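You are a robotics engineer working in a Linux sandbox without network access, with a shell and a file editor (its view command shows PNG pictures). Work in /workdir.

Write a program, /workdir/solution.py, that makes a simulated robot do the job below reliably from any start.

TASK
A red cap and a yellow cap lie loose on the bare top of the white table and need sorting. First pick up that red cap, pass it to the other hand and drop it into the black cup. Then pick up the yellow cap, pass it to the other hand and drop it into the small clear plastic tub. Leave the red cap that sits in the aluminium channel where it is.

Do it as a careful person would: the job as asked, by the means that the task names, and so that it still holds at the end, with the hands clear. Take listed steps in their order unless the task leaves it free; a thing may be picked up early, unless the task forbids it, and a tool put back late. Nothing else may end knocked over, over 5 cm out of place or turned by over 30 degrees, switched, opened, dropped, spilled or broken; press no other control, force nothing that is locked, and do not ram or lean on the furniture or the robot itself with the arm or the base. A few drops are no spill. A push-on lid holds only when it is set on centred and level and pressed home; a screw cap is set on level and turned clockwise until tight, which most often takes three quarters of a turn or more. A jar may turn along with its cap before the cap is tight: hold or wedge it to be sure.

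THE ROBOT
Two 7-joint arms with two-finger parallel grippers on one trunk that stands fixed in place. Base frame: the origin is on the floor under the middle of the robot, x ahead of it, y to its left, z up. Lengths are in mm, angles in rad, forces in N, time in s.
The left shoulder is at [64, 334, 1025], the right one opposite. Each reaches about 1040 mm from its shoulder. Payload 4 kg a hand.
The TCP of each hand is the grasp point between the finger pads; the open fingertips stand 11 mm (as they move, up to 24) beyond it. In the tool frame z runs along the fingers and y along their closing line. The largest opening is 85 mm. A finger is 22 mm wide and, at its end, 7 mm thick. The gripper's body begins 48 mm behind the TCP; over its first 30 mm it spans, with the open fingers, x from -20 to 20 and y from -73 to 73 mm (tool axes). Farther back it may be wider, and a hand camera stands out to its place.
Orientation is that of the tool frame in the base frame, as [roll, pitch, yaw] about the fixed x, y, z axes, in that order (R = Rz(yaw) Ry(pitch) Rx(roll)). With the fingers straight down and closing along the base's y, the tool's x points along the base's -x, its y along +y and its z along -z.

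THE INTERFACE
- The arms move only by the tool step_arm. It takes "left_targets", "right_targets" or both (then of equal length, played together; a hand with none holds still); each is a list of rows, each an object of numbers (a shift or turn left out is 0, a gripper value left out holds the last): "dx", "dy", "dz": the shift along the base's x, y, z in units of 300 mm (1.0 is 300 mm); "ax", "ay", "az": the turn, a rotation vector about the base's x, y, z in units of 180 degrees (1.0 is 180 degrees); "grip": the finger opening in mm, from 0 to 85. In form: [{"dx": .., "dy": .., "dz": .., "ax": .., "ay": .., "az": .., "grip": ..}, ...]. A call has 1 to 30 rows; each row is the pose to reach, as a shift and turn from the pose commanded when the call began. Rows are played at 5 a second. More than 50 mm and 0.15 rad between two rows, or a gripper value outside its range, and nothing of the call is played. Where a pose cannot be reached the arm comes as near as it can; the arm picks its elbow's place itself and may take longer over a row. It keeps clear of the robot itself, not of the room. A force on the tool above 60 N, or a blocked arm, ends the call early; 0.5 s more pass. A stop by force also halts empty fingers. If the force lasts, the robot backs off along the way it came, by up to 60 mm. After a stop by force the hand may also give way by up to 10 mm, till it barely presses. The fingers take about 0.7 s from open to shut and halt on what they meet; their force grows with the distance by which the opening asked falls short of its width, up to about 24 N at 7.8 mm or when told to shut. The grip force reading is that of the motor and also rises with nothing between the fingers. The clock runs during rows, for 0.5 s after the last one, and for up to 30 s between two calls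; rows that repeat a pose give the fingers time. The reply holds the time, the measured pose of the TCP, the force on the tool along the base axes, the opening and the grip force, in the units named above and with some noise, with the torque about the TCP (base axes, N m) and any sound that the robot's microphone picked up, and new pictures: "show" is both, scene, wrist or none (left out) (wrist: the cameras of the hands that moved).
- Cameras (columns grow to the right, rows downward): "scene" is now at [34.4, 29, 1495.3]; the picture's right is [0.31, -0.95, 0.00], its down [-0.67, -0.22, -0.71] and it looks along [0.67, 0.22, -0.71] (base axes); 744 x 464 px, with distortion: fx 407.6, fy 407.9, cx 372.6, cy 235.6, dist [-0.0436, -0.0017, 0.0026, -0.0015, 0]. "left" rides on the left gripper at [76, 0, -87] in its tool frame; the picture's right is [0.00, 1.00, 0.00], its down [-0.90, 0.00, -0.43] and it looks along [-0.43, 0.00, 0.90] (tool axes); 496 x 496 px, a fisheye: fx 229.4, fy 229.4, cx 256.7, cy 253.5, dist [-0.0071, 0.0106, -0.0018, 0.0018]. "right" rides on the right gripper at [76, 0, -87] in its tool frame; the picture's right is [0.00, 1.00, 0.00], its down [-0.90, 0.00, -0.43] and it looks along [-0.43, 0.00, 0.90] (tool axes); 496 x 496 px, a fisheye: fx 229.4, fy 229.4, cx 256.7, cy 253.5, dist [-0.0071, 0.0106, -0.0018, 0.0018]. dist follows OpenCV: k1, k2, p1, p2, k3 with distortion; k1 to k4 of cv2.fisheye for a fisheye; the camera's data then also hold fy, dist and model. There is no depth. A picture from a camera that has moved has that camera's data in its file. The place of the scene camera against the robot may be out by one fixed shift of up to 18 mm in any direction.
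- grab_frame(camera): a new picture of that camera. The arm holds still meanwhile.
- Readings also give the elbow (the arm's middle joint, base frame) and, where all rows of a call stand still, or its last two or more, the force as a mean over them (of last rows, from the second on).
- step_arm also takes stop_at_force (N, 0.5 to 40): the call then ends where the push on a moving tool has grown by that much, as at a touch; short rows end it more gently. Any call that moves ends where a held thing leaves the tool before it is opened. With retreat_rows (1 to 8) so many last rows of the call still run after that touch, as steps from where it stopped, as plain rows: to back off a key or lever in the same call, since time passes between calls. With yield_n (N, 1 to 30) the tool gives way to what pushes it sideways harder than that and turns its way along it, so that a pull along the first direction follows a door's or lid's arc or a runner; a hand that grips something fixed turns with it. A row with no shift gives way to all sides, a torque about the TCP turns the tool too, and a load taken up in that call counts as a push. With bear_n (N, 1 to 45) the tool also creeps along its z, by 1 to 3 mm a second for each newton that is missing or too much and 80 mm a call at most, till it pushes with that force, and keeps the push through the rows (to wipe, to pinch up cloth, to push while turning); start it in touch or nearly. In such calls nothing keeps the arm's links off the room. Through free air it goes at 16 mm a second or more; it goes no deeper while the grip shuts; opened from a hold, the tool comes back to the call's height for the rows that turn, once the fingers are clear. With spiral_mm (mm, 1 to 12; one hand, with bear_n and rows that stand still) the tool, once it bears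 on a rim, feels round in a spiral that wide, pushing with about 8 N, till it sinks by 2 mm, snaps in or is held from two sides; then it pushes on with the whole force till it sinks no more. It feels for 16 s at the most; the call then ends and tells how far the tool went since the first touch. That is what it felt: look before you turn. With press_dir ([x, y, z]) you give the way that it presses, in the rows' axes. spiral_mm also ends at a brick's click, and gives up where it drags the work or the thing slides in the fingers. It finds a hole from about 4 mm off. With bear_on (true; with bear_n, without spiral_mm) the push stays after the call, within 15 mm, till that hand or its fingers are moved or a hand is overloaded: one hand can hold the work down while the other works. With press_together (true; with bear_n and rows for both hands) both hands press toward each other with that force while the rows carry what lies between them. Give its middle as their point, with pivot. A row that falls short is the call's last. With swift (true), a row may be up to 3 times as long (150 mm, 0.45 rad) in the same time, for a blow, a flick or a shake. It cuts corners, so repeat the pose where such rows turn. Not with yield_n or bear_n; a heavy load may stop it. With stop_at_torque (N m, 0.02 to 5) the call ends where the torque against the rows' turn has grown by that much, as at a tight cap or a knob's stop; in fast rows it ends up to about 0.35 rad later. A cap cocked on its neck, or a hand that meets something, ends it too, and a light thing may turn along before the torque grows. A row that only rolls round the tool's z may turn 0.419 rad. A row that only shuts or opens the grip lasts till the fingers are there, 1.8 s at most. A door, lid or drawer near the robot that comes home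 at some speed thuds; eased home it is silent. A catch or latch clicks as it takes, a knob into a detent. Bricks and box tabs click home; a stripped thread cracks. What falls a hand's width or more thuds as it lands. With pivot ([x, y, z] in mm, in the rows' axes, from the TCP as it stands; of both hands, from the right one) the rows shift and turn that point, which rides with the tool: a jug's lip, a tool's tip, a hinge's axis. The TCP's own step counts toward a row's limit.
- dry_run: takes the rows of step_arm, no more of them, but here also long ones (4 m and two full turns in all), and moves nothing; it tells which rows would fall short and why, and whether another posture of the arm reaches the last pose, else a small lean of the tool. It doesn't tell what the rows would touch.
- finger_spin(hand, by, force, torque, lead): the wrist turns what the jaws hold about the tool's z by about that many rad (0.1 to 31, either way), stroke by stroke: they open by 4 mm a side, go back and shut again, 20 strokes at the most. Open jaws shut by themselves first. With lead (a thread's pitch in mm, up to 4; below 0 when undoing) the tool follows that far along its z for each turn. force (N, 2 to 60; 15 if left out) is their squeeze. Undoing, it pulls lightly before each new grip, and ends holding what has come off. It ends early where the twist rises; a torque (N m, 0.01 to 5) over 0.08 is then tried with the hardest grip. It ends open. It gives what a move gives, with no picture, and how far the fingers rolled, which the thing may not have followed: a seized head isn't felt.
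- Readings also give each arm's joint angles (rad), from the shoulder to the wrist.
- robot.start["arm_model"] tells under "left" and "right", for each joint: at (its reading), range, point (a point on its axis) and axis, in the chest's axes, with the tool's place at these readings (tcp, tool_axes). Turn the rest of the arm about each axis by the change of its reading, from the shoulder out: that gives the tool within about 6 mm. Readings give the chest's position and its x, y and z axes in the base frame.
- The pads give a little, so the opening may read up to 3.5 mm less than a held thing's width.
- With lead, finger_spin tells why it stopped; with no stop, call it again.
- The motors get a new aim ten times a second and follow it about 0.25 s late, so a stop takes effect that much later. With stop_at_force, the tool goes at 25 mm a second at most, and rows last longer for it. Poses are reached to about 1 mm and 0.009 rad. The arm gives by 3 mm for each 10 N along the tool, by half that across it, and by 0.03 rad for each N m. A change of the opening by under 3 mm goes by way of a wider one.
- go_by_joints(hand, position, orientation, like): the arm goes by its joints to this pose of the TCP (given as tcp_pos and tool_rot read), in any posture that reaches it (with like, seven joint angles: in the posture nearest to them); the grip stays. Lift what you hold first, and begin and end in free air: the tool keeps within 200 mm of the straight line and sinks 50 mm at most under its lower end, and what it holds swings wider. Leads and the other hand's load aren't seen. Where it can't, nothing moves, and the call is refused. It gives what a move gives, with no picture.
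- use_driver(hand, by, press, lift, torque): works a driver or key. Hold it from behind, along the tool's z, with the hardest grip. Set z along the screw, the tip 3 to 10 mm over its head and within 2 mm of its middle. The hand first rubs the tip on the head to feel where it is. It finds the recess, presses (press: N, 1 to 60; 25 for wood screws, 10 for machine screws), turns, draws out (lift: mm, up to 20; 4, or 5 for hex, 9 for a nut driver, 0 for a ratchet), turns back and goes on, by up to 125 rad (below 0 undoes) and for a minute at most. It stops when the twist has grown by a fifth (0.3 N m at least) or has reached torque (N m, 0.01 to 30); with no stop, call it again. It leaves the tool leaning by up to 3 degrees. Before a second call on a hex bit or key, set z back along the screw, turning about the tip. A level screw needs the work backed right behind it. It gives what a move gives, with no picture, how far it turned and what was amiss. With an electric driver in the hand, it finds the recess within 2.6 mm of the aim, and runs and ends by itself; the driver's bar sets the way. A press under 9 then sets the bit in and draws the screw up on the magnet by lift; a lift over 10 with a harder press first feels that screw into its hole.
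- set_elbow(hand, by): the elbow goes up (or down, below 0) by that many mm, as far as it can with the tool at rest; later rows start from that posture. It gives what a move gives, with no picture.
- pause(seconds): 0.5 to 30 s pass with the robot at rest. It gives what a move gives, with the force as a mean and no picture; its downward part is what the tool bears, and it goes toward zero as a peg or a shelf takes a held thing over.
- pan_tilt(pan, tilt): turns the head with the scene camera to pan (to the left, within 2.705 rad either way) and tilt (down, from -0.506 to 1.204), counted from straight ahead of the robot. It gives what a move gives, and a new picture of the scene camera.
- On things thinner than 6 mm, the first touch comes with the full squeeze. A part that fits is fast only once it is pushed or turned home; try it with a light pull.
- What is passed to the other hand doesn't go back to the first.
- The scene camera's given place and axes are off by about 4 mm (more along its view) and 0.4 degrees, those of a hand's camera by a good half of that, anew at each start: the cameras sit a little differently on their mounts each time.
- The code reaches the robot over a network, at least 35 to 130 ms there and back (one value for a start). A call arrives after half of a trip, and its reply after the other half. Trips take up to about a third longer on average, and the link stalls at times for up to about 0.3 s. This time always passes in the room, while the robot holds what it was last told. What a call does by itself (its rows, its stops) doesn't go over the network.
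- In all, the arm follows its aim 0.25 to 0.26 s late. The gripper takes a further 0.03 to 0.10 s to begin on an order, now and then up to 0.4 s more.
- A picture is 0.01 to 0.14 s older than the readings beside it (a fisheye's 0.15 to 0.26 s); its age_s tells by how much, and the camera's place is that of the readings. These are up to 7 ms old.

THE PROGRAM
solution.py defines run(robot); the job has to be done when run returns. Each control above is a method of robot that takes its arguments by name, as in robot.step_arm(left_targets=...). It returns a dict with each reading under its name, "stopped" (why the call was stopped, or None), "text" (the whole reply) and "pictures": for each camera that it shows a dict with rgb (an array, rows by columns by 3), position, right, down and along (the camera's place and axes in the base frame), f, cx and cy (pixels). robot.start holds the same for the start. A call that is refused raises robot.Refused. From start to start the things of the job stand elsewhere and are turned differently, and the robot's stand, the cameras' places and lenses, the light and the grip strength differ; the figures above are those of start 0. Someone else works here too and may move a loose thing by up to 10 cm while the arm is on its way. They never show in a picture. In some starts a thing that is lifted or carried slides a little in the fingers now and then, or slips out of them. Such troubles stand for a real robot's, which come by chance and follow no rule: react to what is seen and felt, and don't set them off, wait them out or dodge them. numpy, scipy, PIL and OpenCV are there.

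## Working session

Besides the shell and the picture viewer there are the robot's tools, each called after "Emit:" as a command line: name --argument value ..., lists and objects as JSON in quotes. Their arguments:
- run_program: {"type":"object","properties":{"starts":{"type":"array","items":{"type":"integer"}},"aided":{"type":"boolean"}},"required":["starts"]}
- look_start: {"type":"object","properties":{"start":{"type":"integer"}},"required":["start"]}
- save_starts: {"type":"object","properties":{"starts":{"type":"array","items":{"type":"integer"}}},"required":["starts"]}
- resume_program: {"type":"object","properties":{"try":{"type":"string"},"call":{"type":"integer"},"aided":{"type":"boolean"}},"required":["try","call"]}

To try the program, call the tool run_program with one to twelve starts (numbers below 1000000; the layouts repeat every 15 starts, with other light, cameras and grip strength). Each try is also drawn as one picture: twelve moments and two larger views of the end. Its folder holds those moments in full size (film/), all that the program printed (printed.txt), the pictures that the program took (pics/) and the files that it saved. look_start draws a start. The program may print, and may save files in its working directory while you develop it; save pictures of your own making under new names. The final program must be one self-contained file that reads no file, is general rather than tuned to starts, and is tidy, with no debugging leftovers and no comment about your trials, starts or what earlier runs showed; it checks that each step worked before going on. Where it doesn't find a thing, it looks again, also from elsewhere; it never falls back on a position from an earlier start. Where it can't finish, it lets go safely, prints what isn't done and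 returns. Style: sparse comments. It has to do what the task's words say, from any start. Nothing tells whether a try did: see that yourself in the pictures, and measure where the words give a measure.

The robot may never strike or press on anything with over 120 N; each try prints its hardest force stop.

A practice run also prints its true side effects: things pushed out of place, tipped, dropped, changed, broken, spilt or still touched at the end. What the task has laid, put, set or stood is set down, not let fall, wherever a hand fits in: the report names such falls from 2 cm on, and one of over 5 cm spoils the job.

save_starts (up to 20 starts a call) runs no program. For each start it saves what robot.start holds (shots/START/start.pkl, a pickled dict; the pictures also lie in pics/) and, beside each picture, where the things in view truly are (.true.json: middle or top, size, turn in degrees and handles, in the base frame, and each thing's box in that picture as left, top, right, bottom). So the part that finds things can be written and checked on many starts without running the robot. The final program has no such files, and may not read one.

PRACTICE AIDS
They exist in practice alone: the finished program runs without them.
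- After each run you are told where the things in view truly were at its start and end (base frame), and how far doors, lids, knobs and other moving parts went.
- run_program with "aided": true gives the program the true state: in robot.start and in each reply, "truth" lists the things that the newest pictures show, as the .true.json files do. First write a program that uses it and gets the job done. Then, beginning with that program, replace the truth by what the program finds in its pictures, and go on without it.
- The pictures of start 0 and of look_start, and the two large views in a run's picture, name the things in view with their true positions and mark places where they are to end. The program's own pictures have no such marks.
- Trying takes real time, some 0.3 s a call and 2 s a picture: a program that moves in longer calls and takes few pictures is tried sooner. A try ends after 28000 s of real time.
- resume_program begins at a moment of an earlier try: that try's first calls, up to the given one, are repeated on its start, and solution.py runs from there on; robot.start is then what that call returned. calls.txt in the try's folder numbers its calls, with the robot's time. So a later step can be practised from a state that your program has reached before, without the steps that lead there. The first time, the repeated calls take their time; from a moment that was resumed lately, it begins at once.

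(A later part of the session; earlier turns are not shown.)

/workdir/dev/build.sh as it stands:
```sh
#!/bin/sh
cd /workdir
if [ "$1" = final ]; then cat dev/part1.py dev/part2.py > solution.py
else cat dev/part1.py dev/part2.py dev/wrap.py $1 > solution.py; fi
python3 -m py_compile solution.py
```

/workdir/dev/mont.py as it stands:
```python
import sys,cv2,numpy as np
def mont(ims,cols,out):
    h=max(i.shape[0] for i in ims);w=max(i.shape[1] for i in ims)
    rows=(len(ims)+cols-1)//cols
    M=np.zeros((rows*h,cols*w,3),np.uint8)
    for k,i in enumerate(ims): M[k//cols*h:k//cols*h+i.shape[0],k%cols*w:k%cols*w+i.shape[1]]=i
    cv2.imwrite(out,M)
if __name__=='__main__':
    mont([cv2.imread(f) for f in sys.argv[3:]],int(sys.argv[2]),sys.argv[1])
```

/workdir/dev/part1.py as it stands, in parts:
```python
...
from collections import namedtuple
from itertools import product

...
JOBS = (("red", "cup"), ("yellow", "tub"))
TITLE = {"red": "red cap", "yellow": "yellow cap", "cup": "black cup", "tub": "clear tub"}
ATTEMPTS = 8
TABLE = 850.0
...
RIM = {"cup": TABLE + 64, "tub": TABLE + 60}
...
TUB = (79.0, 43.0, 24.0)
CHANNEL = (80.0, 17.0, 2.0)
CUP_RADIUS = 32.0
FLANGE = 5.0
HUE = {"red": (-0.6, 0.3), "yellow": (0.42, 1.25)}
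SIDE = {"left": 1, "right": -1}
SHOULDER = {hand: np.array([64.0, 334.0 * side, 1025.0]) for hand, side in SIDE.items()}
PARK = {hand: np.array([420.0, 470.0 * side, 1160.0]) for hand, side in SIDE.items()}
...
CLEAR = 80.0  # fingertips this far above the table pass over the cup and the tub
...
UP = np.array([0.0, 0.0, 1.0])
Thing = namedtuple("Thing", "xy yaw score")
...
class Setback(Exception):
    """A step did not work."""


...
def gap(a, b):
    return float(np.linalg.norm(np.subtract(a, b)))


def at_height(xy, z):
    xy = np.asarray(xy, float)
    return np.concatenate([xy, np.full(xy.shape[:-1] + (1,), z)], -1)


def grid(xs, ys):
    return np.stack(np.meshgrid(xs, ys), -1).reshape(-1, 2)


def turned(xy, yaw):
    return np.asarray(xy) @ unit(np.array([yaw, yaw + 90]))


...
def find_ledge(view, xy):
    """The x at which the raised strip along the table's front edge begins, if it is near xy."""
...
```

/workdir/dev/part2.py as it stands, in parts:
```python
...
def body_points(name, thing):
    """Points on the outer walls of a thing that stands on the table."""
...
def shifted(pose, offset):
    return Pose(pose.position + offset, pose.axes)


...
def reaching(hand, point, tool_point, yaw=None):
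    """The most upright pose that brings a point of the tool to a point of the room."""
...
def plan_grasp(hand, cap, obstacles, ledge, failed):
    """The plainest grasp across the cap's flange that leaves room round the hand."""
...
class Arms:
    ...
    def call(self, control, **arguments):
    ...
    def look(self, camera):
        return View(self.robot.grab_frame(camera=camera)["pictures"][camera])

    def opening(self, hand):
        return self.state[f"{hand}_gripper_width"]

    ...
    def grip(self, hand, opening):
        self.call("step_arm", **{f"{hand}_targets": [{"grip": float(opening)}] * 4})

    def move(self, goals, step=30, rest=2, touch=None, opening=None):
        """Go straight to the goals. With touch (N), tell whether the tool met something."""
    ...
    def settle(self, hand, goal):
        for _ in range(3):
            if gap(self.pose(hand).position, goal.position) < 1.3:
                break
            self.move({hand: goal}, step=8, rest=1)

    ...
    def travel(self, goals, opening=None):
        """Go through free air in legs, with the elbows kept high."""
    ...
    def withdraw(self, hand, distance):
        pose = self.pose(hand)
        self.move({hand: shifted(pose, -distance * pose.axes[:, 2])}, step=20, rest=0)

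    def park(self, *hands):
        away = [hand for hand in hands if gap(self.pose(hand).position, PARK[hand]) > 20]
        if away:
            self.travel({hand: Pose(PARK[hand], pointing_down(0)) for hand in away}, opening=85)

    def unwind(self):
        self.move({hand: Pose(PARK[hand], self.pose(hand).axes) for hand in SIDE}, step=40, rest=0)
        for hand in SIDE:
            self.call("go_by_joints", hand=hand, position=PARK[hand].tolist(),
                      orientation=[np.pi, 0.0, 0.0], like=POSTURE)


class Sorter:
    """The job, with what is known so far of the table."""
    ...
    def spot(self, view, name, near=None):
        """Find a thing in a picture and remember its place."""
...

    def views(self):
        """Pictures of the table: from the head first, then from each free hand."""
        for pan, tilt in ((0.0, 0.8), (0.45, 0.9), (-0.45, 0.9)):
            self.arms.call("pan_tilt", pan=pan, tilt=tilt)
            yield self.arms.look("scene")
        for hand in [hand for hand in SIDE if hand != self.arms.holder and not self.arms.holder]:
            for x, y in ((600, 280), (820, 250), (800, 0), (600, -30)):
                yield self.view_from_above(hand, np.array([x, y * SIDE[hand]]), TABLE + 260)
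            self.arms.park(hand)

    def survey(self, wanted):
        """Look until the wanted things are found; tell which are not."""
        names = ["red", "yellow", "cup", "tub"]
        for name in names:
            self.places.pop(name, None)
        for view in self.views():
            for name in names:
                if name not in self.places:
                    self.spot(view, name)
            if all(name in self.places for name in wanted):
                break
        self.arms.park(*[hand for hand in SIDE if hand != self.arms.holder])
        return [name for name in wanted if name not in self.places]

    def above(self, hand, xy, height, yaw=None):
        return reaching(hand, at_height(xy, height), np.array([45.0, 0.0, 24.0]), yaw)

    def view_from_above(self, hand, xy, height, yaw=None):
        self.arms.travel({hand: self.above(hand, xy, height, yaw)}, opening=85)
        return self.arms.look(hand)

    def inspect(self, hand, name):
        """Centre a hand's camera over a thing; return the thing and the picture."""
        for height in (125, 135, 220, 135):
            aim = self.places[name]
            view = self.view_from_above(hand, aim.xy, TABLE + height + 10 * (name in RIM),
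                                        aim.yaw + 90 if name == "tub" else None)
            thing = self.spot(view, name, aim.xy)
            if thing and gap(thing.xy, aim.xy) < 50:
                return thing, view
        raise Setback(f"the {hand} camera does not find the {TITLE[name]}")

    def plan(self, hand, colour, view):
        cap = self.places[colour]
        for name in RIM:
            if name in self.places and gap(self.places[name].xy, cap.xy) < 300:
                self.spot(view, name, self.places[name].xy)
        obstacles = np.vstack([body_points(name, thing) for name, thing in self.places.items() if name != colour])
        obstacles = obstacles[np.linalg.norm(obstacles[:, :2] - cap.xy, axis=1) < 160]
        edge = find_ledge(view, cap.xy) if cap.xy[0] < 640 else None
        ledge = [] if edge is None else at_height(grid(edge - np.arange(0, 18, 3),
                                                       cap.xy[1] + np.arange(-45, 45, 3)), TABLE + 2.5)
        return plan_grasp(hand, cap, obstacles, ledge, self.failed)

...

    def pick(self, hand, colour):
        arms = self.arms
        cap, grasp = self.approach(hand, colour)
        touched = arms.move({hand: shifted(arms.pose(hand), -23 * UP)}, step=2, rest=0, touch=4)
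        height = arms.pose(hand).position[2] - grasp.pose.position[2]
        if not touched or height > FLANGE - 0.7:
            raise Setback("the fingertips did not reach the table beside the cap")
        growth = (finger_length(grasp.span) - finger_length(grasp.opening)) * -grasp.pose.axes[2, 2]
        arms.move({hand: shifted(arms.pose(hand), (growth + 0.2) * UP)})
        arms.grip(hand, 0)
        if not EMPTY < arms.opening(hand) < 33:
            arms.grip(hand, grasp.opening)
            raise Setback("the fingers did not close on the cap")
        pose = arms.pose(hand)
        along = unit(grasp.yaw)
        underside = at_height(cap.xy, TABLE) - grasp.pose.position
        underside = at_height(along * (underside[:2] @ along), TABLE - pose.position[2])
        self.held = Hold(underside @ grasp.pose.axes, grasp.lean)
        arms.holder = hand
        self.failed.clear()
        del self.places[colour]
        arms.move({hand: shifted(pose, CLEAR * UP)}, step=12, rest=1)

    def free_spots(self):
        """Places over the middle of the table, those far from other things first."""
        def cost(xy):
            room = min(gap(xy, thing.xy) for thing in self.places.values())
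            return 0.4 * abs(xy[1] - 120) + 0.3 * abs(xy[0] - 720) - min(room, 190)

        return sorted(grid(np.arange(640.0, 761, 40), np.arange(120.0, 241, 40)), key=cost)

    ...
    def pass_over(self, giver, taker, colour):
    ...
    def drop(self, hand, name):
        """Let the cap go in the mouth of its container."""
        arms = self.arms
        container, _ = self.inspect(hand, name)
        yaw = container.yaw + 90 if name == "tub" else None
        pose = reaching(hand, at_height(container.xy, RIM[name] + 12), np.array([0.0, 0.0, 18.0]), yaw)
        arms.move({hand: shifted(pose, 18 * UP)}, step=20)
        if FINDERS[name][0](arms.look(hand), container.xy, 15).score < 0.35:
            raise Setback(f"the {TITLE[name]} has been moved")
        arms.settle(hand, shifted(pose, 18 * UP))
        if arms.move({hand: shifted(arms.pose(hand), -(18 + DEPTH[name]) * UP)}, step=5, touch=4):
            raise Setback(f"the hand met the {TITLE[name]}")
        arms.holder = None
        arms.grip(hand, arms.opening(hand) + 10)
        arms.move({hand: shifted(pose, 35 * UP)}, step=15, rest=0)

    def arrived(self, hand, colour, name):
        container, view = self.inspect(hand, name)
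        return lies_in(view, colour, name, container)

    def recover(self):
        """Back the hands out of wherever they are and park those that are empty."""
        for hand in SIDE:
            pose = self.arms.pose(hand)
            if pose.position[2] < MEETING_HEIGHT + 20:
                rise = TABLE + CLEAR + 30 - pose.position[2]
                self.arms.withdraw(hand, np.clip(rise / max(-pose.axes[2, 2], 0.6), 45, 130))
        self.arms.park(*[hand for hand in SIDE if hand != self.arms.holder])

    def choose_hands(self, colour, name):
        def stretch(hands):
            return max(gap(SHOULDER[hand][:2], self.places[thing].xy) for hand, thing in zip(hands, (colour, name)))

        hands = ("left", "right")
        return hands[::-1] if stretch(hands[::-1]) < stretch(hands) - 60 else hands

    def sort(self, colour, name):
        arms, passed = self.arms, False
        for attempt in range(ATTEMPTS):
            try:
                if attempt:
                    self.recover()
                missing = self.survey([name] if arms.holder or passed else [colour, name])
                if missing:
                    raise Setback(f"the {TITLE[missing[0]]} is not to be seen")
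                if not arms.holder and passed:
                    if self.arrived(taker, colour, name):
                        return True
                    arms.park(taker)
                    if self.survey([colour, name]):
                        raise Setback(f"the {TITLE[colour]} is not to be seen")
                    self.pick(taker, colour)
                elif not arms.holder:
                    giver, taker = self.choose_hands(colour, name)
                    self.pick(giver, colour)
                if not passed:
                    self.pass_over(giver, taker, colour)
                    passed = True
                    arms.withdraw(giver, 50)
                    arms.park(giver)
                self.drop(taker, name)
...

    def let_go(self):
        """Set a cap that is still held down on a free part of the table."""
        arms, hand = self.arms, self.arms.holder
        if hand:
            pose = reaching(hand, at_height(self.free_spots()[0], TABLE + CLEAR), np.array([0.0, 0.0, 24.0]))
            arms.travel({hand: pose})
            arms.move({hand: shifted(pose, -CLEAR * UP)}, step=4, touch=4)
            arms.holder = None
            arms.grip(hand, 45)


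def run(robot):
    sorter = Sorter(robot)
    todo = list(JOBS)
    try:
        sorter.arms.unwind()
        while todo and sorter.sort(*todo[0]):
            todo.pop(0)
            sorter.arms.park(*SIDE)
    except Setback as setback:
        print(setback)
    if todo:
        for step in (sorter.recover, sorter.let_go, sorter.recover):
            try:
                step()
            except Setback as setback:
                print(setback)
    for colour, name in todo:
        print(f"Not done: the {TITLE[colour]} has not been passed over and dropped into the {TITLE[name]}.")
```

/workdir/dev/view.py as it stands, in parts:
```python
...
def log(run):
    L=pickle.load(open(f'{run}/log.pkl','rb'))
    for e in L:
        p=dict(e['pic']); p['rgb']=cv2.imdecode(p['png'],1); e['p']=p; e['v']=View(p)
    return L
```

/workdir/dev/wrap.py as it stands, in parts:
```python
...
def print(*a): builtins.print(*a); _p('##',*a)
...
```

View /workdir/runs/008_start8/film.png

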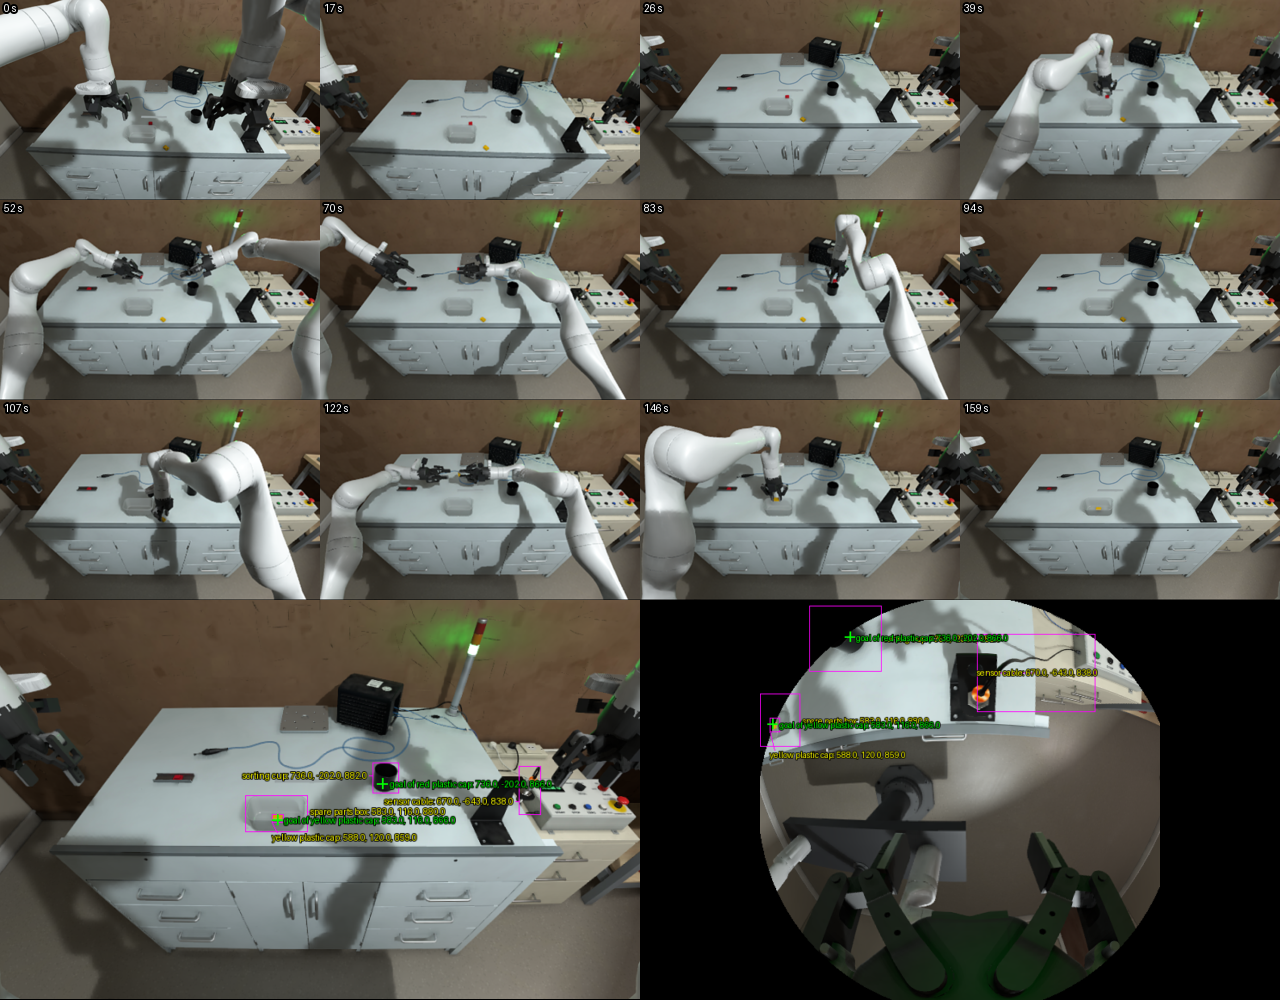

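```bash
cd /workdir && python3 - <<'E'
s=open('dev/part2.py').read()
def rep(a,b,new):
    global s
    i=s.index(a); j=s.index(b,i); s=s[:i]+new+s[j:]
rep("    def views(self):","    def above(",'''    def views(self):
        """Pictures of the table: from the head first, then from the hands."""
        arms = self.arms
        for pan, tilt in ((0.0, 0.8), (0.45, 0.9), (-0.45, 0.9)):
            arms.call("pan_tilt", pan=pan, tilt=tilt)
            yield arms.look("scene")
        for hand in [arms.holder] if arms.holder else SIDE:
            for x, y in ((600, 260), (820, 260), (800, -20), (600, -30)):
                yield self.view_from_above(hand, np.array([x, y * SIDE[hand]]), TABLE + 230)
            arms.park(hand)

    def survey(self, wanted):
        """Look afresh until the wanted things are found or there is nowhere left to look from."""
        unseen = set(TITLE)
        for name in set(wanted) | set(HUE):
            self.places.pop(name, None)
        for view in self.views():
            unseen -= {name for name in TITLE if name in unseen and self.spot(view, name)}
            if unseen.isdisjoint(wanted):
                break
        self.arms.park(*SIDE)

''')
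s=s.replace('''        away = [hand for hand in hands if gap(self.pose(hand).position, PARK[hand]) > 20]
''','''        """Take those of these hands that are empty out of the way."""
        away = [hand for hand in hands if hand != self.holder and gap(self.pose(hand).position, PARK[hand]) > 20]
''')
rep("    def above(","    def inspect(",'''    def view_from_above(self, hand, xy, height, yaw=None):
        self.arms.travel({hand: reaching(hand, at_height(xy, height), (45, 0, 24), yaw)}, opening=85)
        return self.arms.look(hand)

''')
s=s.replace("np.array([0.0, 0.0, 18.0])","(0, 0, 18)").replace("np.array([0.0, 0.0, 24.0])","(0, 0, 24)")
rep("    def plan(self","    def pick(",'''    def surroundings(self, hand, colour):
        """Look closely at a cap and at what stands near it; return the points to keep clear of."""
        near = [name for name in RIM if name in self.places and gap(self.places[name].xy, self.places[colour].xy) < 200]
        for name in near:
            self.inspect(hand, name)
        cap, view = self.inspect(hand, colour)
        obstacles = np.vstack([body_points(name, thing) for name, thing in self.places.items() if name != colour])
        edge = find_ledge(view, cap.xy) if cap.xy[0] < 640 else None
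        ledge = [] if edge is None else grid(edge - np.arange(0, 18, 3), cap.xy[1] + np.arange(-45, 45, 3))
        return obstacles[np.linalg.norm(obstacles[:, :2] - cap.xy, axis=1) < 160], at_height(ledge, TABLE + 2.5)

    def follow(self, hand, colour, limit):
        """Look at a cap again; tell how far it lies from where it was last seen."""
        before = self.places[colour]
        cap = self.spot(self.arms.look(hand), colour, before.xy)
        if not cap or gap(cap.xy, before.xy) > limit:
            raise Setback(f"the {TITLE[colour]} is not where it was")
        return at_height(cap.xy - before.xy, 0)

    def approach(self, hand, colour):
        """Bring the open fingers to just above a cap."""
        arms = self.arms
        obstacles, ledge = self.surroundings(hand, colour)
        grasp = plan_grasp(hand, self.places[colour], obstacles, ledge, self.failed)
        arms.travel({hand: shifted(grasp.pose, CLEAR * UP)}, opening=grasp.opening)
        pose = shifted(grasp.pose, self.follow(hand, colour, 12))
        cap = self.places[colour]
        self.failed.append((cap.xy, grasp.yaw))
        arms.settle(hand, shifted(pose, CLEAR * UP))
        if arms.move({hand: shifted(pose, 20 * UP)}, step=5, touch=4):
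            raise Setback("the hand met something above the cap")
        self.follow(hand, colour, 9)
        arms.settle(hand, shifted(pose, 20 * UP))
        return cap, grasp._replace(pose=pose)

    def floor_under(self, cap):
        tub = self.places.get("tub")
        inside = tub and (np.abs(turned(cap.xy - tub.xy, -tub.yaw)) < np.subtract(TUB[:2], 12)).all()
        return TUB_FLOOR if inside else 0.0

''')
s=s.replace("-23 * UP)}, step=2","-27 * UP)}, step=2").replace("if not touched or height > FLANGE - 0.7:","if not touched or height > self.floor_under(cap) + FLANGE - 0.7:")
s=s.replace('''        underside = at_height(along * (underside[:2] @ along), TABLE - pose.position[2])''','''        underside = at_height(along * (underside[:2] @ along), TABLE + self.floor_under(cap) - pose.position[2])''')
s=s.replace("0.4 * abs(xy[1] - 120)","0.4 * (xy[1] - 150)").replace("np.arange(120.0, 241, 40)","np.arange(150.0, 241, 30)").replace("np.arange(640.0, 761, 40)","np.arange(650.0, 741, 30)")
rep("    def recover(self):","    def let_go(",'''    def recover(self):
        """Back the hands out of wherever they are and park those that are empty."""
        arms = self.arms
        for hand in SIDE:
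            if hand != arms.holder and arms.opening(hand) < 33:
                arms.grip(hand, 38)
        for hand in SIDE:
            pose = arms.pose(hand)
            if pose.axes[2, 2] > -0.5:
                arms.withdraw(hand, 40)
            elif pose.position[2] < TABLE + CLEAR + 20:
                arms.withdraw(hand, (pose.position[2] - TABLE - CLEAR - 30) / pose.axes[2, 2])
        arms.park(*SIDE)

    def choose_hands(self, colour, name):
        def stretch(hands):
            return max(gap(SHOULDER[hand][:2], self.places[thing].xy) for hand, thing in zip(hands, (colour, name)))

        hands = ("left", "right")
        return hands[::-1] if stretch(hands[::-1]) < stretch(hands) - 60 else hands

    def require(self, *names):
        self.survey(names + (() if self.arms.holder else tuple(RIM)))
        for name in names:
            if name not in self.places:
                raise Missing(f"the {TITLE[name]} is not to be found on the table")

    def sort(self, colour, name):
        """Do one cap's steps, taking them up again where a setback has left them."""
        arms, passed = self.arms, False
        self.require(colour, name)
        giver, taker = self.choose_hands(colour, name)
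        for attempt in range(ATTEMPTS):
            try:
                if attempt:
                    self.recover()
                    self.require(name)
                    if passed and not arms.holder and self.arrived(taker, colour, name):
                        return
                if not arms.holder:
                    if colour not in self.places:
                        arms.park(*SIDE)
                        self.require(colour, name)
                    self.pick(taker if passed else giver, colour)
                if not passed:
                    self.pass_over(giver, taker, colour)
                    passed = True
                    arms.withdraw(giver, 40)
                    arms.park(giver)
                self.drop(taker, name)
                if self.arrived(taker, colour, name):
                    return
                print(f"The {TITLE[colour]} does not show in the {TITLE[name]}.")
            except Setback as setback:
                print(f"Setback with the {TITLE[colour]}: {setback}.")
        raise Missing("too many setbacks")

''')
rep("def run(robot):","    for colour, name in todo:",'''def run(robot):
    sorter = Sorter(robot)
    todo = list(JOBS)
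    try:
        sorter.arms.unwind()
        while todo:
            sorter.sort(*todo[0])
            todo.pop(0)
            sorter.arms.park(*SIDE)
    except (Setback, Missing) as trouble:
        print(f"Stopping: {trouble}.")
        for step in (sorter.recover, sorter.let_go, sorter.recover):
            with suppress(Setback):
                step()
''')
s=s.replace("Missing","DeadEnd").replace("ledge = [] if edge is None else","ledge = np.zeros((0, 2)) if edge is None else")
open('dev/part2.py','w').write(s)
s=open('dev/part1.py').read()
s=s.replace("from itertools","from contextlib import suppress\nfrom itertools").replace('''    """A step did not work."""
''','''    """A step did not work, but may on another attempt."""


class DeadEnd(Exception):
    """The job cannot go on."""
''').replace("CHANNEL = (","TUB_FLOOR = 4.0\nCHANNEL = (")
open('dev/part1.py','w').write(s)
E
cat > dev/sum.py <<'E'
import sys,re,glob
for r in sys.argv[1:]:
    L=open(r+'/log.txt').read().split('\n')
    o=[]
    for l in L:
        if l.startswith('##') or 'Traceback' in l or 'heard' in l: o.append(l[:60]+' ..'+l[-40:] if len(l)>130 else l)
        m=re.match(r"\s+> (plan_grasp|in hand|lies_in|FAULT)(.*)",l)
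        if m: o.append(m[1][:4]+m[2].replace('np.float64','').replace("'",""))
        m=re.match(r"\d+ \S+ (pick|pass_over)/grip  (\w) \S+ \S+ (\S+)\] F (\[.*?\]) w (\S+)",l)
        if m and float(m[5])<36: o.append(f"{m[2]} w{m[5]}"+(f" F{m[4]}" if m[1]!='pick' else f" z{m[3]}"))
    print(r[5:],'|',' | '.join(o))
E
dev/build.sh
```

```text
(no output)
```

Emit:
run_program --starts '[15,16,17,18,19,20,21,22]'

```text
start 15: the program ran to its end; ended at 160 s after 87 calls; force stops 0; side effects: none; picture: runs/009_start15/film.png
truly, at the start (base frame, mm): red plastic cap middle [661.0, 419.0, 855.0], turned -152.0 degrees; sorting cup middle [765.0, -143.0, 882.0], turned -29.0 degrees; yellow plastic cap middle [515.0, 161.0, 855.0], turned -170.0 degrees; spare parts box middle [612.0, -3.0, 880.0], turned -19.0 degrees; clear tape strip middle [757.0, 112.0, 850.0], turned -90.0 degrees
truly, at the end (base frame, mm): sorting cup middle [765.0, -143.0, 882.0], turned -29.0 degrees; yellow plastic cap middle [613.0, 2.0, 859.0], turned 158.0 degrees; spare parts box middle [612.0, -3.0, 880.0], turned -19.0 degrees; sensor cable middle [670.0, -593.0, 838.0]
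truly, parts that move: top left table drawer slides from 0 (shut) to 380 (open) mm: 0 at the start, 0 to 0 on the way, 0 at the end; pen release button slides from 0 (shut) to 2 (open) mm: -0 at the start, -0 to -0 on the way, -0 at the end; vacuum regulator knob turns from -60 (shut) to 60 (open) degrees: -0 at the start, -0 to -0 on the way, -0 at the end; top right table drawer slides from 0 (shut) to 380 (open) mm: 0 at the start, 0 to 0 on the way, 0 at the end

start 16: the program ran to its end; ended at 187 s after 103 calls; force stops 0; side effects: none; picture: runs/009_start16/film.png
truly, at the start (base frame, mm): red plastic cap middle [759.0, 205.0, 855.0], turned -2.0 degrees; sorting cup middle [873.0, -267.0, 882.0], turned 131.0 degrees; yellow plastic cap middle [653.0, 310.0, 855.0], turned -95.0 degrees; spare parts box middle [641.0, -92.0, 880.0], turned -35.0 degrees
truly, at the end (base frame, mm): sorting cup middle [873.0, -267.0, 882.0], turned 131.0 degrees; yellow plastic cap middle [643.0, -97.0, 859.0], turned 54.0 degrees; spare parts box middle [641.0, -92.0, 880.0], turned -35.0 degrees
truly, parts that move: pen release button slides from 0 (shut) to 2 (open) mm: -0 at the start, -0 to -0 on the way, -0 at the end; top left table drawer slides from 0 (shut) to 380 (open) mm: 0 at the start, 0 to 0 on the way, 0 at the end; vacuum regulator knob turns from -60 (shut) to 60 (open) degrees: -0 at the start, -0 to -0 on the way, -0 at the end; top right table drawer slides from 0 (shut) to 380 (open) mm: 0 at the start, 0 to 0 on the way, 0 at the end; pump switch turns from -10 (shut) to 10 (open) degrees: -10 at the start, -10 to -10 on the way, -10 at the end
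Setback with the red cap: the cap slipped out of the fingers.

start 17: the program ran to its end; ended at 153 s after 77 calls; force stops 0; side effects: none; picture: runs/009_start17/film.png
truly, at the start (base frame, mm): red plastic cap middle [613.0, 85.0, 855.0], turned 159.0 degrees; sorting cup middle [767.0, -219.0, 882.0], turned -147.0 degrees; yellow plastic cap middle [521.0, 80.0, 855.0], turned -167.0 degrees; spare parts box middle [590.0, -194.0, 880.0], turned -69.0 degrees
truly, at the end (base frame, mm): sorting cup middle [767.0, -219.0, 882.0], turned -147.0 degrees; yellow plastic cap middle [589.0, -199.0, 859.0], turned 117.0 degrees; spare parts box middle [590.0, -194.0, 880.0], turned -69.0 degrees; sensor cable middle [670.0, -643.0, 838.0]
truly, parts that move: vacuum regulator knob turns from -60 (shut) to 60 (open) degrees: -0 at the start, -0 to -0 on the way, -0 at the end; top right table drawer slides from 0 (shut) to 380 (open) mm: 0 at the start, 0 to 0 on the way, 0 at the end

start 18: the program ran to its end; ended at 226 s after 123 calls; force stops 0; side effects: none; picture: runs/009_start18/film.png
truly, at the start (base frame, mm): red plastic cap middle [646.0, 375.0, 855.0], turned 114.0 degrees; sorting cup middle [757.0, -281.0, 882.0], turned 74.0 degrees; yellow plastic cap middle [661.0, 119.0, 855.0], turned -8.0 degrees; spare parts box middle [548.0, 93.0, 880.0], turned 101.0 degrees
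truly, at the end (base frame, mm): sorting cup middle [757.0, -281.0, 882.0], turned 74.0 degrees; yellow plastic cap middle [535.0, 95.0, 859.0], turned -39.0 degrees; spare parts box middle [548.0, 93.0, 880.0], turned 101.0 degrees; sensor cable middle [670.0, -643.0, 838.0]
truly, parts that move: top left table drawer slides from 0 (shut) to 380 (open) mm: 0 at the start, 0 to 0 on the way, 0 at the end; pen release button slides from 0 (shut) to 2 (open) mm: -0 at the start, -0 to -0 on the way, -0 at the end; vacuum regulator knob turns from -60 (shut) to 60 (open) degrees: -0 at the start, -0 to -0 on the way, -0 at the end; top right table drawer slides from 0 (shut) to 380 (open) mm: 0 at the start, 0 to 0 on the way, 0 at the end
Setback with the red cap: the cap slipped out of the fingers.
Setback with the yellow cap: the cap slipped out of the fingers.

start 19: the program ran to its end; ended at 247 s after 131 calls; force stops 0; side effects: none; picture: runs/009_start19/film.png
truly, at the start (base frame, mm): red plastic cap middle [633.0, 302.0, 855.0], turned -159.0 degrees; sorting cup middle [862.0, -202.0, 882.0], turned -23.0 degrees; yellow plastic cap middle [752.0, 191.0, 855.0], turned 13.0 degrees; spare parts box middle [680.0, 26.0, 880.0], turned -141.0 degrees
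truly, at the end (base frame, mm): sorting cup middle [862.0, -202.0, 882.0], turned -23.0 degrees; yellow plastic cap middle [678.0, 42.0, 859.0], turned 118.0 degrees; spare parts box middle [680.0, 26.0, 880.0], turned -141.0 degrees
truly, parts that move: top left table drawer slides from 0 (shut) to 380 (open) mm: 0 at the start, 0 to 0 on the way, 0 at the end; pen release button slides from 0 (shut) to 2 (open) mm: -0 at the start, -0 to -0 on the way, -0 at the end; vacuum regulator knob turns from -60 (shut) to 60 (open) degrees: -0 at the start, -0 to -0 on the way, -0 at the end; top right table drawer slides from 0 (shut) to 380 (open) mm: 0 at the start, 0 to 0 on the way, 0 at the end
Setback with the red cap: the cap slipped out of the fingers.
Setback with the yellow cap: the cap slipped out of the fingers.

start 20: the program ran to its end; ended at 162 s after 81 calls; force stops 0; side effects: none; picture: runs/009_start20/film.png
truly, at the start (base frame, mm): red plastic cap middle [665.0, 297.0, 855.0], turned 175.0 degrees; sorting cup middle [799.0, -264.0, 882.0], turned 95.0 degrees; yellow plastic cap middle [604.0, 123.0, 855.0], turned -69.0 degrees; spare parts box middle [611.0, -69.0, 880.0], turned -122.0 degrees
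truly, at the end (base frame, mm): sorting cup middle [799.0, -264.0, 882.0], turned 95.0 degrees; yellow plastic cap middle [620.0, -69.0, 859.0], turned -32.0 degrees; spare parts box middle [611.0, -69.0, 880.0], turned -122.0 degrees
truly, parts that move: top left table drawer slides from 0 (shut) to 380 (open) mm: 0 at the start, 0 to 0 on the way, 0 at the end; vacuum regulator knob turns from -60 (shut) to 60 (open) degrees: -0 at the start, -0 to -0 on the way, -0 at the end; top right table drawer slides from 0 (shut) to 380 (open) mm: 0 at the start, 0 to 0 on the way, 0 at the end

start 21: the program ran to its end; ended at 159 s after 84 calls; force stops 0; side effects: none; picture: runs/009_start21/film.png
truly, at the start (base frame, mm): red plastic cap middle [552.0, 411.0, 855.0], turned 34.0 degrees; sorting cup middle [762.0, -261.0, 882.0], turned 156.0 degrees; yellow plastic cap middle [689.0, 126.0, 855.0], turned 80.0 degrees; spare parts box middle [603.0, 128.0, 880.0], turned 90.0 degrees
truly, at the end (base frame, mm): sorting cup middle [762.0, -261.0, 882.0], turned 156.0 degrees; yellow plastic cap middle [592.0, 119.0, 859.0], turned 112.0 degrees; spare parts box middle [603.0, 128.0, 880.0], turned 90.0 degrees; sensor cable middle [670.0, -643.0, 838.0]
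truly, parts that move: top left table drawer slides from 0 (shut) to 380 (open) mm: 0 at the start, 0 to 0 on the way, 0 at the end; vacuum regulator knob turns from -60 (shut) to 60 (open) degrees: -0 at the start, -0 to -0 on the way, -0 at the end; top right table drawer slides from 0 (shut) to 380 (open) mm: 0 at the start, 0 to 0 on the way, 0 at the end; pen release button slides from 0 (shut) to 2 (open) mm: -0 at the start, -0 to -0 on the way, -0 at the end

start 22: the program ran to its end; ended at 161 s after 85 calls; force stops 0; side effects: none; picture: runs/009_start22/film.png
truly, at the start (base frame, mm): red plastic cap middle [707.0, 274.0, 855.0], turned -88.0 degrees; sorting cup middle [742.0, -332.0, 882.0], turned 15.0 degrees; yellow plastic cap middle [519.0, 157.0, 855.0], turned -127.0 degrees; spare parts box middle [625.0, 0.0, 880.0], turned 179.0 degrees
truly, at the end (base frame, mm): red plastic cap middle [740.0, -328.0, 859.0], turned -3.0 degrees; sorting cup middle [742.0, -332.0, 882.0], turned 15.0 degrees; yellow plastic cap middle [623.0, 4.0, 859.0], turned 88.0 degrees; spare parts box middle [625.0, 0.0, 880.0], turned 179.0 degrees
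truly, parts that move: top left table drawer slides from 0 (shut) to 380 (open) mm: 0 at the start, 0 to 0 on the way, 0 at the end; pen release button slides from 0 (shut) to 2 (open) mm: -0 at the start, -0 to -0 on the way, -0 at the end; vacuum regulator knob turns from -60 (shut) to 60 (open) degrees: -0 at the start, -0 to -0 on the way, -0 at the end; top right table drawer slides from 0 (shut) to 380 (open) mm: 0 at the start, 0 to 0 on the way, 0 at the end
```

```bash
cd /workdir && python3 dev/sum.py runs/009_*; for s in 16 18 19; do echo == $s; grep -B4 -A0 "## Setback" runs/009_start$s/log.txt | cut -c1-200; grep "spot ('\(red\|yellow\)', (" runs/009_start$s/log.txt | sed 's/np.float64//;s/   > spot//' | tr '\n' ' ' | cut -c1-1200; echo; done
```

```text
009_start15 | plan (298, 0, 30, 48, ledge, 0, obst, 483) | l w30.2 z873.6 | in h [([1.6, -2.8], 1, (-0.39))] | r w24.2 F[-2, 0, 0] | lies True | plan (12, -12, 24, 42, ledge, 180, obst, 628) | l w24.1 z875.8 | in h [([2.1, -1.2], 89, (-0.43))] | r w29.8 F[0, 0, 0] | lies True
009_start16 | plan (356, 4, 24, 42, ledge, 0, obst, 791) | l w23.9 z874.6 | in h [([-1.0, -2.1], 93, (-0.25))] | r w29.9 F[-3, 0, 0] | 32 69.7 drop/inspect/view_from_above/travel/move  r [778.5,  .. the held thing left the tool; the comma | ## Setback with the red cap: the cap slipped out of the fingers. | lies False | plan (386, 12, 30, 48, ledge, 0, obst, 355) | r w29.9 z875.3 | lies True | plan (355, 0, 30, 48, ledge, 0, obst, 0) | l w29.9 z873.8 | in h [([-1.2, -3.0], 2, (-0.5))] | r w23.9 F[-3, 0, 0] | lies True
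009_start17 | plan (338, 0, 24, 42, ledge, 0, obst, 1008) | l w23.9 z874.3 | in h [([-1.6, 0.4], 88, (-0.34))] | r w30.4 F[2, 0, 0] | lies True | plan (14, 0, 24, 42, ledge, 180, obst, 0) | l w24.1 z874.1 | in h [([-1.3, -0.6], 89, (-0.52))] | r w30.2 F[1, 0, 0] | lies True
009_start18 | plan (384, 0, 30, 48, ledge, 0, obst, 476) | l w30.3 z874.1 | 18 47.0 pass_over/travel/move  l [678.1, 339.1, 969.5] F [0, .., -0.0] el [371, 444, 1283] heard: thud  | 18 47.0 pass_over/travel/move  r [526.0, -254.5, 1108.5] F [ .., 0.7] el [215, -388, 1410] heard: thud  | ## Setback with the red cap: the cap slipped out of the fingers. | plan (326, 0, 30, 48, ledge, 0, obst, 476) | l w30.0 z873.4 | in h [([-0.2, -2.1], 179, (-0.88))] | r w23.5 F[-4, 0, 0] | lies True | plan (353, 0, 24, 42, ledge, 0, obst, 1587) | l w24.1 z874.0 | in h [([0.2, -1.9], 92, (-0.44))] | r w30.0 F[-1, 0, 0] | 89 168.1 drop/inspect/view_from_above/travel/move  r [669.3, .. the held thing left the tool; the comma | ## Setback with the yellow cap: the cap slipped out of the fingers. | lies False | plan (85, 20, 24, 48, ledge, 0, obst, 977) | r w24.8 z876.5 | lies True
009_start19 | plan (292, 0, 30, 48, ledge, 0, obst, 0) | l w30.4 z873.7 | 19 52.1 pass_over/travel/move  l [643.6, 215.8, 987.8] F [0, ..3, 0.7] el [356, 509, 1263] heard: thud  | 19 52.1 pass_over/travel/move  r [572.7, -101.7, 1057.2] F [ .., 1.4] el [304, -429, 1356] heard: thud  | ## Setback with the red cap: the cap slipped out of the fingers. | plan (344, 0, 24, 42, ledge, 0, obst, 1300) | l w24.0 z874.3 | in h [([3.3, 0.6], 87, (-0.55))] | r w30.2 F[2, -1, 0] | lies True | plan (283, 8, 30, 48, ledge, 0, obst, 832) | l w30.4 z875.6 | 84 164.4 pass_over/travel/move  l [745.5, 206.3, 972.6] F [0 ..4, 0.9] el [416, 409, 1234] heard: thud  | 84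 164.4 pass_over/travel/move  r [525.0, -266.2, 1108.9] F  .., 0.9] el [226, -303, 1410] heard: thud  | ## Setback with the yellow cap: the cap slipped out of the fingers. | plan (315, 0, 30, 48, ledge, 0, obst, 882) | l w29.8 z873.8 | in h [([1.4, -1.9], 1, (-0.41))] | r w24.1 F[0, 0, 1] | lies True
009_start20 | plan (355, 0, 24, 42, ledge, 0, obst, 175) | l w24.0 z874.1 | in h [([2.3, 3.9], 87, (-0.23))] | r w30.1 F[3, 0, 0] | lies True | plan (382, 0, 30, 48, ledge, 0, obst, 678) | l w30.3 z873.8 | in h [([1.2, 1.1], 179, (-0.41))] | r w23.9 F[3, 0, 1] | lies True
009_start21 | plan (305, 0, 30, 48, ledge, 0, obst, 0) | l w29.9 z873.7 | in h [([-2.8, 1.5], 174, (-2.19))] | r w24.2 F[-3, 0, 0] | lies True | plan (348, 0, 30, 48, ledge, 0, obst, 2016) | l w30.2 z873.8 | in h [([-0.2, -0.7], 2, (-0.47))] | r w24.1 F[1, 0, 1] | lies True
009_start22 | plan (362, 0, 30, 48, ledge, 0, obst, 469) | l w30.0 z873.5 | in h [([-1.0, -2.7], 92, (-1.53))] | r w24.3 F[-3, 0, 0] | lies True | plan (322, -12, 30, 48, ledge, 180, obst, 508) | l w30.3 z875.6 | in h [([0.8, -3.9], 178, (-0.53))] | r w24.0 F[-1, -1, 0] | lies True
== 16
29 62.6 withdraw/move  l [738.4, 215.0, 1005.4] F [1, 0, 1] w 52.3 [-0.4, 1.3, -0.4, 0.6, -1.1, 1.7, 0.4] el [438, 490, 1120] 
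30 64.8 park/travel/move  l [579.6, 343.2, 1083.9] F [0, 1, 1] w 85.0 [-0.5, 0.6, -0.1, 1.1, -0.7, 1.7, 0.4] el [282, 451, 1361] 
31 67.4 park/travel/move  l [420.0, 470.4, 1159.7] F [0, 0, 0] w 85.0 [-0.3, 0.2, 0.0, 1.3, -0.0, 1.7, 0.4] el [132, 359, 1441] 
32 69.7 drop/inspect/view_from_above/travel/move  r [778.5, 0.1, 999.9] F [0, 0, 0] w 0.0 [0.1, 1.0, -0.0, 0.9, -1.2, 1.1, 1.5] el [415, -313, 1248] heard: thud stopped in row 6 (right hand): the held
## Setback with the red cap: the cap slipped out of the fingers.
 ('red', ([780.6, 216.0], 177, (-0.9)))  ('yellow', ([671.5, 323.0], 85, (-0.86)))  ('red', ([762.0, 205.3], 176, (-0.22)))  ('red', ([761.1, 205.4], 177, (-0.31)))  ('red', ([760.5, 205.2], 178, (-0.23)))  ('red', ([721.5, 99.1], 105, (-0.9)))  ('yellow', ([671.4, 323.1], 84, (-0.84)))  ('red', ([695.1, 90.2], 116, (-0.2)))  ('red', ([694.4, 89.9], 115, (-0.28)))  ('red', ([693.7, 89.6], 114, (-0.29)))  ('yellow', ([671.5, 323.0], 85, (-0.86)))  ('yellow', ([656.0, 310.5], 85, (-0.31)))  ('yellow', ([655.6, 310.3], 85, (-0.37)))  ('yellow', ([654.1, 310.1], 85, (-0.33))) 

== 18
18 47.0 pass_over/travel/move  l [678.1, 339.1, 969.5] F [0, -1, 0] w 29.1 [-0.3, 0.9, -0.2, 0.8, -0.4, 1.5, -0.0] el [371, 444, 1283] heard: thud 
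18 47.0 pass_over/travel/move  r [526.0, -254.5, 1108.5] F [0, 0, -1] w 54.3 [-0.3, 0.4, -0.3, 1.3, -0.4, 1.5, 0.7] el [215, -388, 1410] heard: thud 
19 48.2 pass_over/travel/move  l [685.2, 333.9, 974.3] F [1, 1, 2] w 0.1 [-0.4, 0.9, -0.2, 0.8, -0.4, 1.6, -0.0] el [372, 453, 1274] stopped in row 3 (left hand): the held thing left the tool; the com
19 48.2 pass_over/travel/move  r [544.9, -217.6, 1098.8] F [1, 3, -2] w 54.0 [-0.3, 0.5, -0.3, 1.3, -0.5, 1.4, 0.7] el [230, -394, 1405] stopped in row 3 (left hand): the held thing left the tool; the
## Setback with the red cap: the cap slipped out of the fingers.
--
86 160.5 withdraw/move  l [739.7, 214.5, 1004.9] F [0, -1, 0] w 51.7 [-0.4, 1.4, -0.4, 0.6, -1.1, 1.7, 0.3] el [445, 484, 1101] 
87 163.4 park/travel/move  l [577.9, 343.6, 1084.0] F [0, 0, 0] w 84.8 [-0.5, 0.7, -0.1, 1.1, -0.7, 1.7, 0.4] el [287, 453, 1355] 
88 166.0 park/travel/move  l [423.4, 468.7, 1157.8] F [0, -1, 0] w 84.8 [-0.4, 0.2, 0.0, 1.3, 0.0, 1.7, 0.4] el [129, 361, 1440] 
89 168.1 drop/inspect/view_from_above/travel/move  r [669.3, 121.7, 1006.8] F [0, 0, 1] w 0.1 [0.3, 0.9, 0.1, 1.0, -1.3, 1.2, 1.4] el [384, -229, 1269] heard: thud stopped in row 7 (right hand): the h
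## Setback with the yellow cap: the cap slipped out of the fingers.
 ('red', ([656.4, 373.9], 96, (-1.12)))  ('yellow', ([669.2, 116.6], 175, (-0.67)))  ('red', ([647.5, 374.9], 114, (-0.33)))  ('red', ([647.3, 375.5], 114, (-0.31)))  ('red', ([647.4, 375.6], 114, (-0.46)))  ('red', ([689.6, 330.4], 55, (-0.67)))  ('yellow', ([669.3, 116.7], 176, (-0.7)))  ('red', ([681.4, 332.1], 56, (-0.37)))  ('red', ([681.6, 331.2], 56, (-0.52)))  ('red', ([681.9, 330.0], 56, (-0.52)))  ('yellow', ([669.3, 116.7], 176, (-0.7)))  ('yellow', ([663.0, 118.4], 173, (-0.39)))  ('yellow', ([663.1, 118.6], 172, (-0.34)))  ('yellow', ([663.0, 117.9], 173, (-0.33)))  ('yellow', ([586.3, 244.2], 94, (-0.84)))  ('yellow', ([577.9, 247.1], 97, (-0.27)))  ('yellow', ([576.9, 247.5], 98, (-0.32)))  ('yellow', ([577.0, 247.3], 97, (-0.25))) 

== 19
18 50.1 pass_over/travel/move  l [637.0, 258.5, 970.9] F [0, 0, 0] w 30.4 [-0.4, 0.8, -0.5, 1.1, -0.2, 1.3, 0.9] el [335, 441, 1323] 
18 50.1 pass_over/travel/move  r [496.5, -287.5, 1108.6] F [0, 0, 0] w 54.6 [-0.4, 0.3, -0.2, 1.4, -0.4, 1.5, 0.8] el [187, -389, 1422] 
19 52.1 pass_over/travel/move  l [643.6, 215.8, 987.8] F [0, -1, -1] w 0.3 [-0.5, 1.0, -0.6, 1.2, -0.6, 1.3, 0.7] el [356, 509, 1263] heard: thud 
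19 52.1 pass_over/travel/move  r [572.7, -101.7, 1057.2] F [0, 0, 0] w 54.6 [-0.4, 0.7, -0.5, 1.5, -0.8, 1.2, 1.4] el [304, -429, 1356] heard: thud 
## Setback with the red cap: the cap slipped out of the fingers.
--
82 159.9 pick/grip  l [749.4, 192.5, 875.6] F [1, -1, 2] w 30.4 [0.1, 1.1, -0.3, 0.6, 0.1, 1.4, 1.1] el [437, 310, 1212] 
83 162.2 pick/move  l [747.9, 192.0, 954.5] F [1, 1, 1] w 30.4 [0.1, 1.1, -0.3, 0.3, 0.1, 1.7, 1.1] el [437, 296, 1212] 
84 164.4 pass_over/travel/move  l [745.5, 206.3, 972.6] F [0, 0, -1] w 0.0 [-0.2, 1.1, -0.5, 0.6, -0.2, 1.4, 0.9] el [416, 409, 1234] heard: thud 
84 164.4 pass_over/travel/move  r [525.0, -266.2, 1108.9] F [0, -1, 0] w 53.9 [0.2, 0.4, 0.6, 1.4, -0.7, 1.6, 0.9] el [226, -303, 1410] heard: thud 
## Setback with the yellow cap: the cap slipped out of the fingers.
 ('red', ([640.3, 290.5], 16, (-0.62)))  ('yellow', ([761.1, 178.4], 14, (-0.86)))  ('red', ([632.5, 300.0], 22, (-0.36)))  ('red', ([630.7, 300.9], 21, (-0.38)))  ('red', ([630.4, 301.6], 23, (-0.4)))  ('red', ([616.8, 154.1], 162, (-0.85)))  ('yellow', ([761.1, 178.4], 14, (-0.88)))  ('red', ([604.2, 165.1], 164, (-0.45)))  ('red', ([602.2, 164.9], 164, (-0.42)))  ('red', ([600.7, 165.3], 164, (-0.35)))  ('yellow', ([761.2, 178.4], 14, (-0.91)))  ('yellow', ([751.2, 188.5], 13, (-0.37)))  ('yellow', ([749.3, 190.1], 13, (-0.42)))  ('yellow', ([749.6, 191.0], 14, (-0.35)))  ('yellow', ([742.5, 176.1], 46, (-0.63)))  ('yellow', ([733.0, 186.4], 45, (-0.35)))  ('yellow', ([731.2, 187.2], 46, (-0.49)))  ('yellow', ([731.4, 187.6], 46, (-0.36))) 
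```

```bash
cd /workdir && cat > /tmp/t.py <<'E'
import sys;sys.path.append('/workdir/dev')
exec(open('dev/part1.py').read()+open('dev/part2.py').read())
for x in (900,850,800,750,700,650,600,550):
    row=[]
    for y in range(0,501,50):
        L=[]
        for yaw in range(0,90,15):
            try: g=plan_grasp('right',Thing(np.array([x,y*1.]),yaw,0),np.zeros((0,3)),np.zeros((0,3)),[]); L.append(g.lean)
            except Setback: L.append(99)
        row.append(f'{min(L):2d}-{max(L):2d}')
    print(x,*row)
E
python3 /tmp/t.py; python3 - <<'E'
import sys;sys.path.append('/workdir/dev')
from view import *
from mont import mont
ims=[]
for r in ('runs/006_start0','runs/007_start8'):
    L=log(r)
    for e in L[:2]:
        i=e['v'].rgb[...,::-1].copy()
        if e['cam']=='scene': i=cv2.resize(i[150:398,496:744],None,fx=3,fy=3,interpolation=cv2.INTER_CUBIC)
        else: i=cv2.resize(i[130:378,248:496],None,fx=3,fy=3,interpolation=cv2.INTER_CUBIC)
        ims.append(i); print(r,e['cam'],e['v'].pos)
mont(ims,2,'/tmp/a.png')
E
```

```text
900 40-52 44-52 48-52 52-99 99-99 99-99 99-99 99-99 99-99 99-99 99-99
850 32-40 36-48 40-48 44-52 48-52 99-99 99-99 99-99 99-99 99-99 99-99
800 24-28 28-36 32-48 36-52 40-48 48-52 52-99 99-99 99-99 99-99 99-99
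750 16-20 20-24 24-36 28-36 32-44 40-52 44-52 52-99 99-99 99-99 99-99
700  8-12 12-16 16-24 20-36 28-44 32-52 40-48 44-48 52-99 99-99 99-99
650  0- 0  4- 4  8-12 12-20 20-28 24-40 32-48 40-52 48-52 99-99 99-99
600  0- 0  0- 0  0- 0  8-12 12-20 20-28 28-36 32-44 40-48 48-52 99-99
550  0- 0  0- 0  0- 0  0- 0  8-12 12-16 20-36 28-36 36-52 44-52 52-99
runs/006_start0 scene [ 3.800e+01 -1.000e-01  1.494e+03]
runs/006_start0 right [ 680.  -186.4 1157.3]
runs/007_start8 scene [3.8100e+01 2.0000e-01 1.4939e+03]
runs/007_start8 right [ 680.3 -185.6 1157.2]
```

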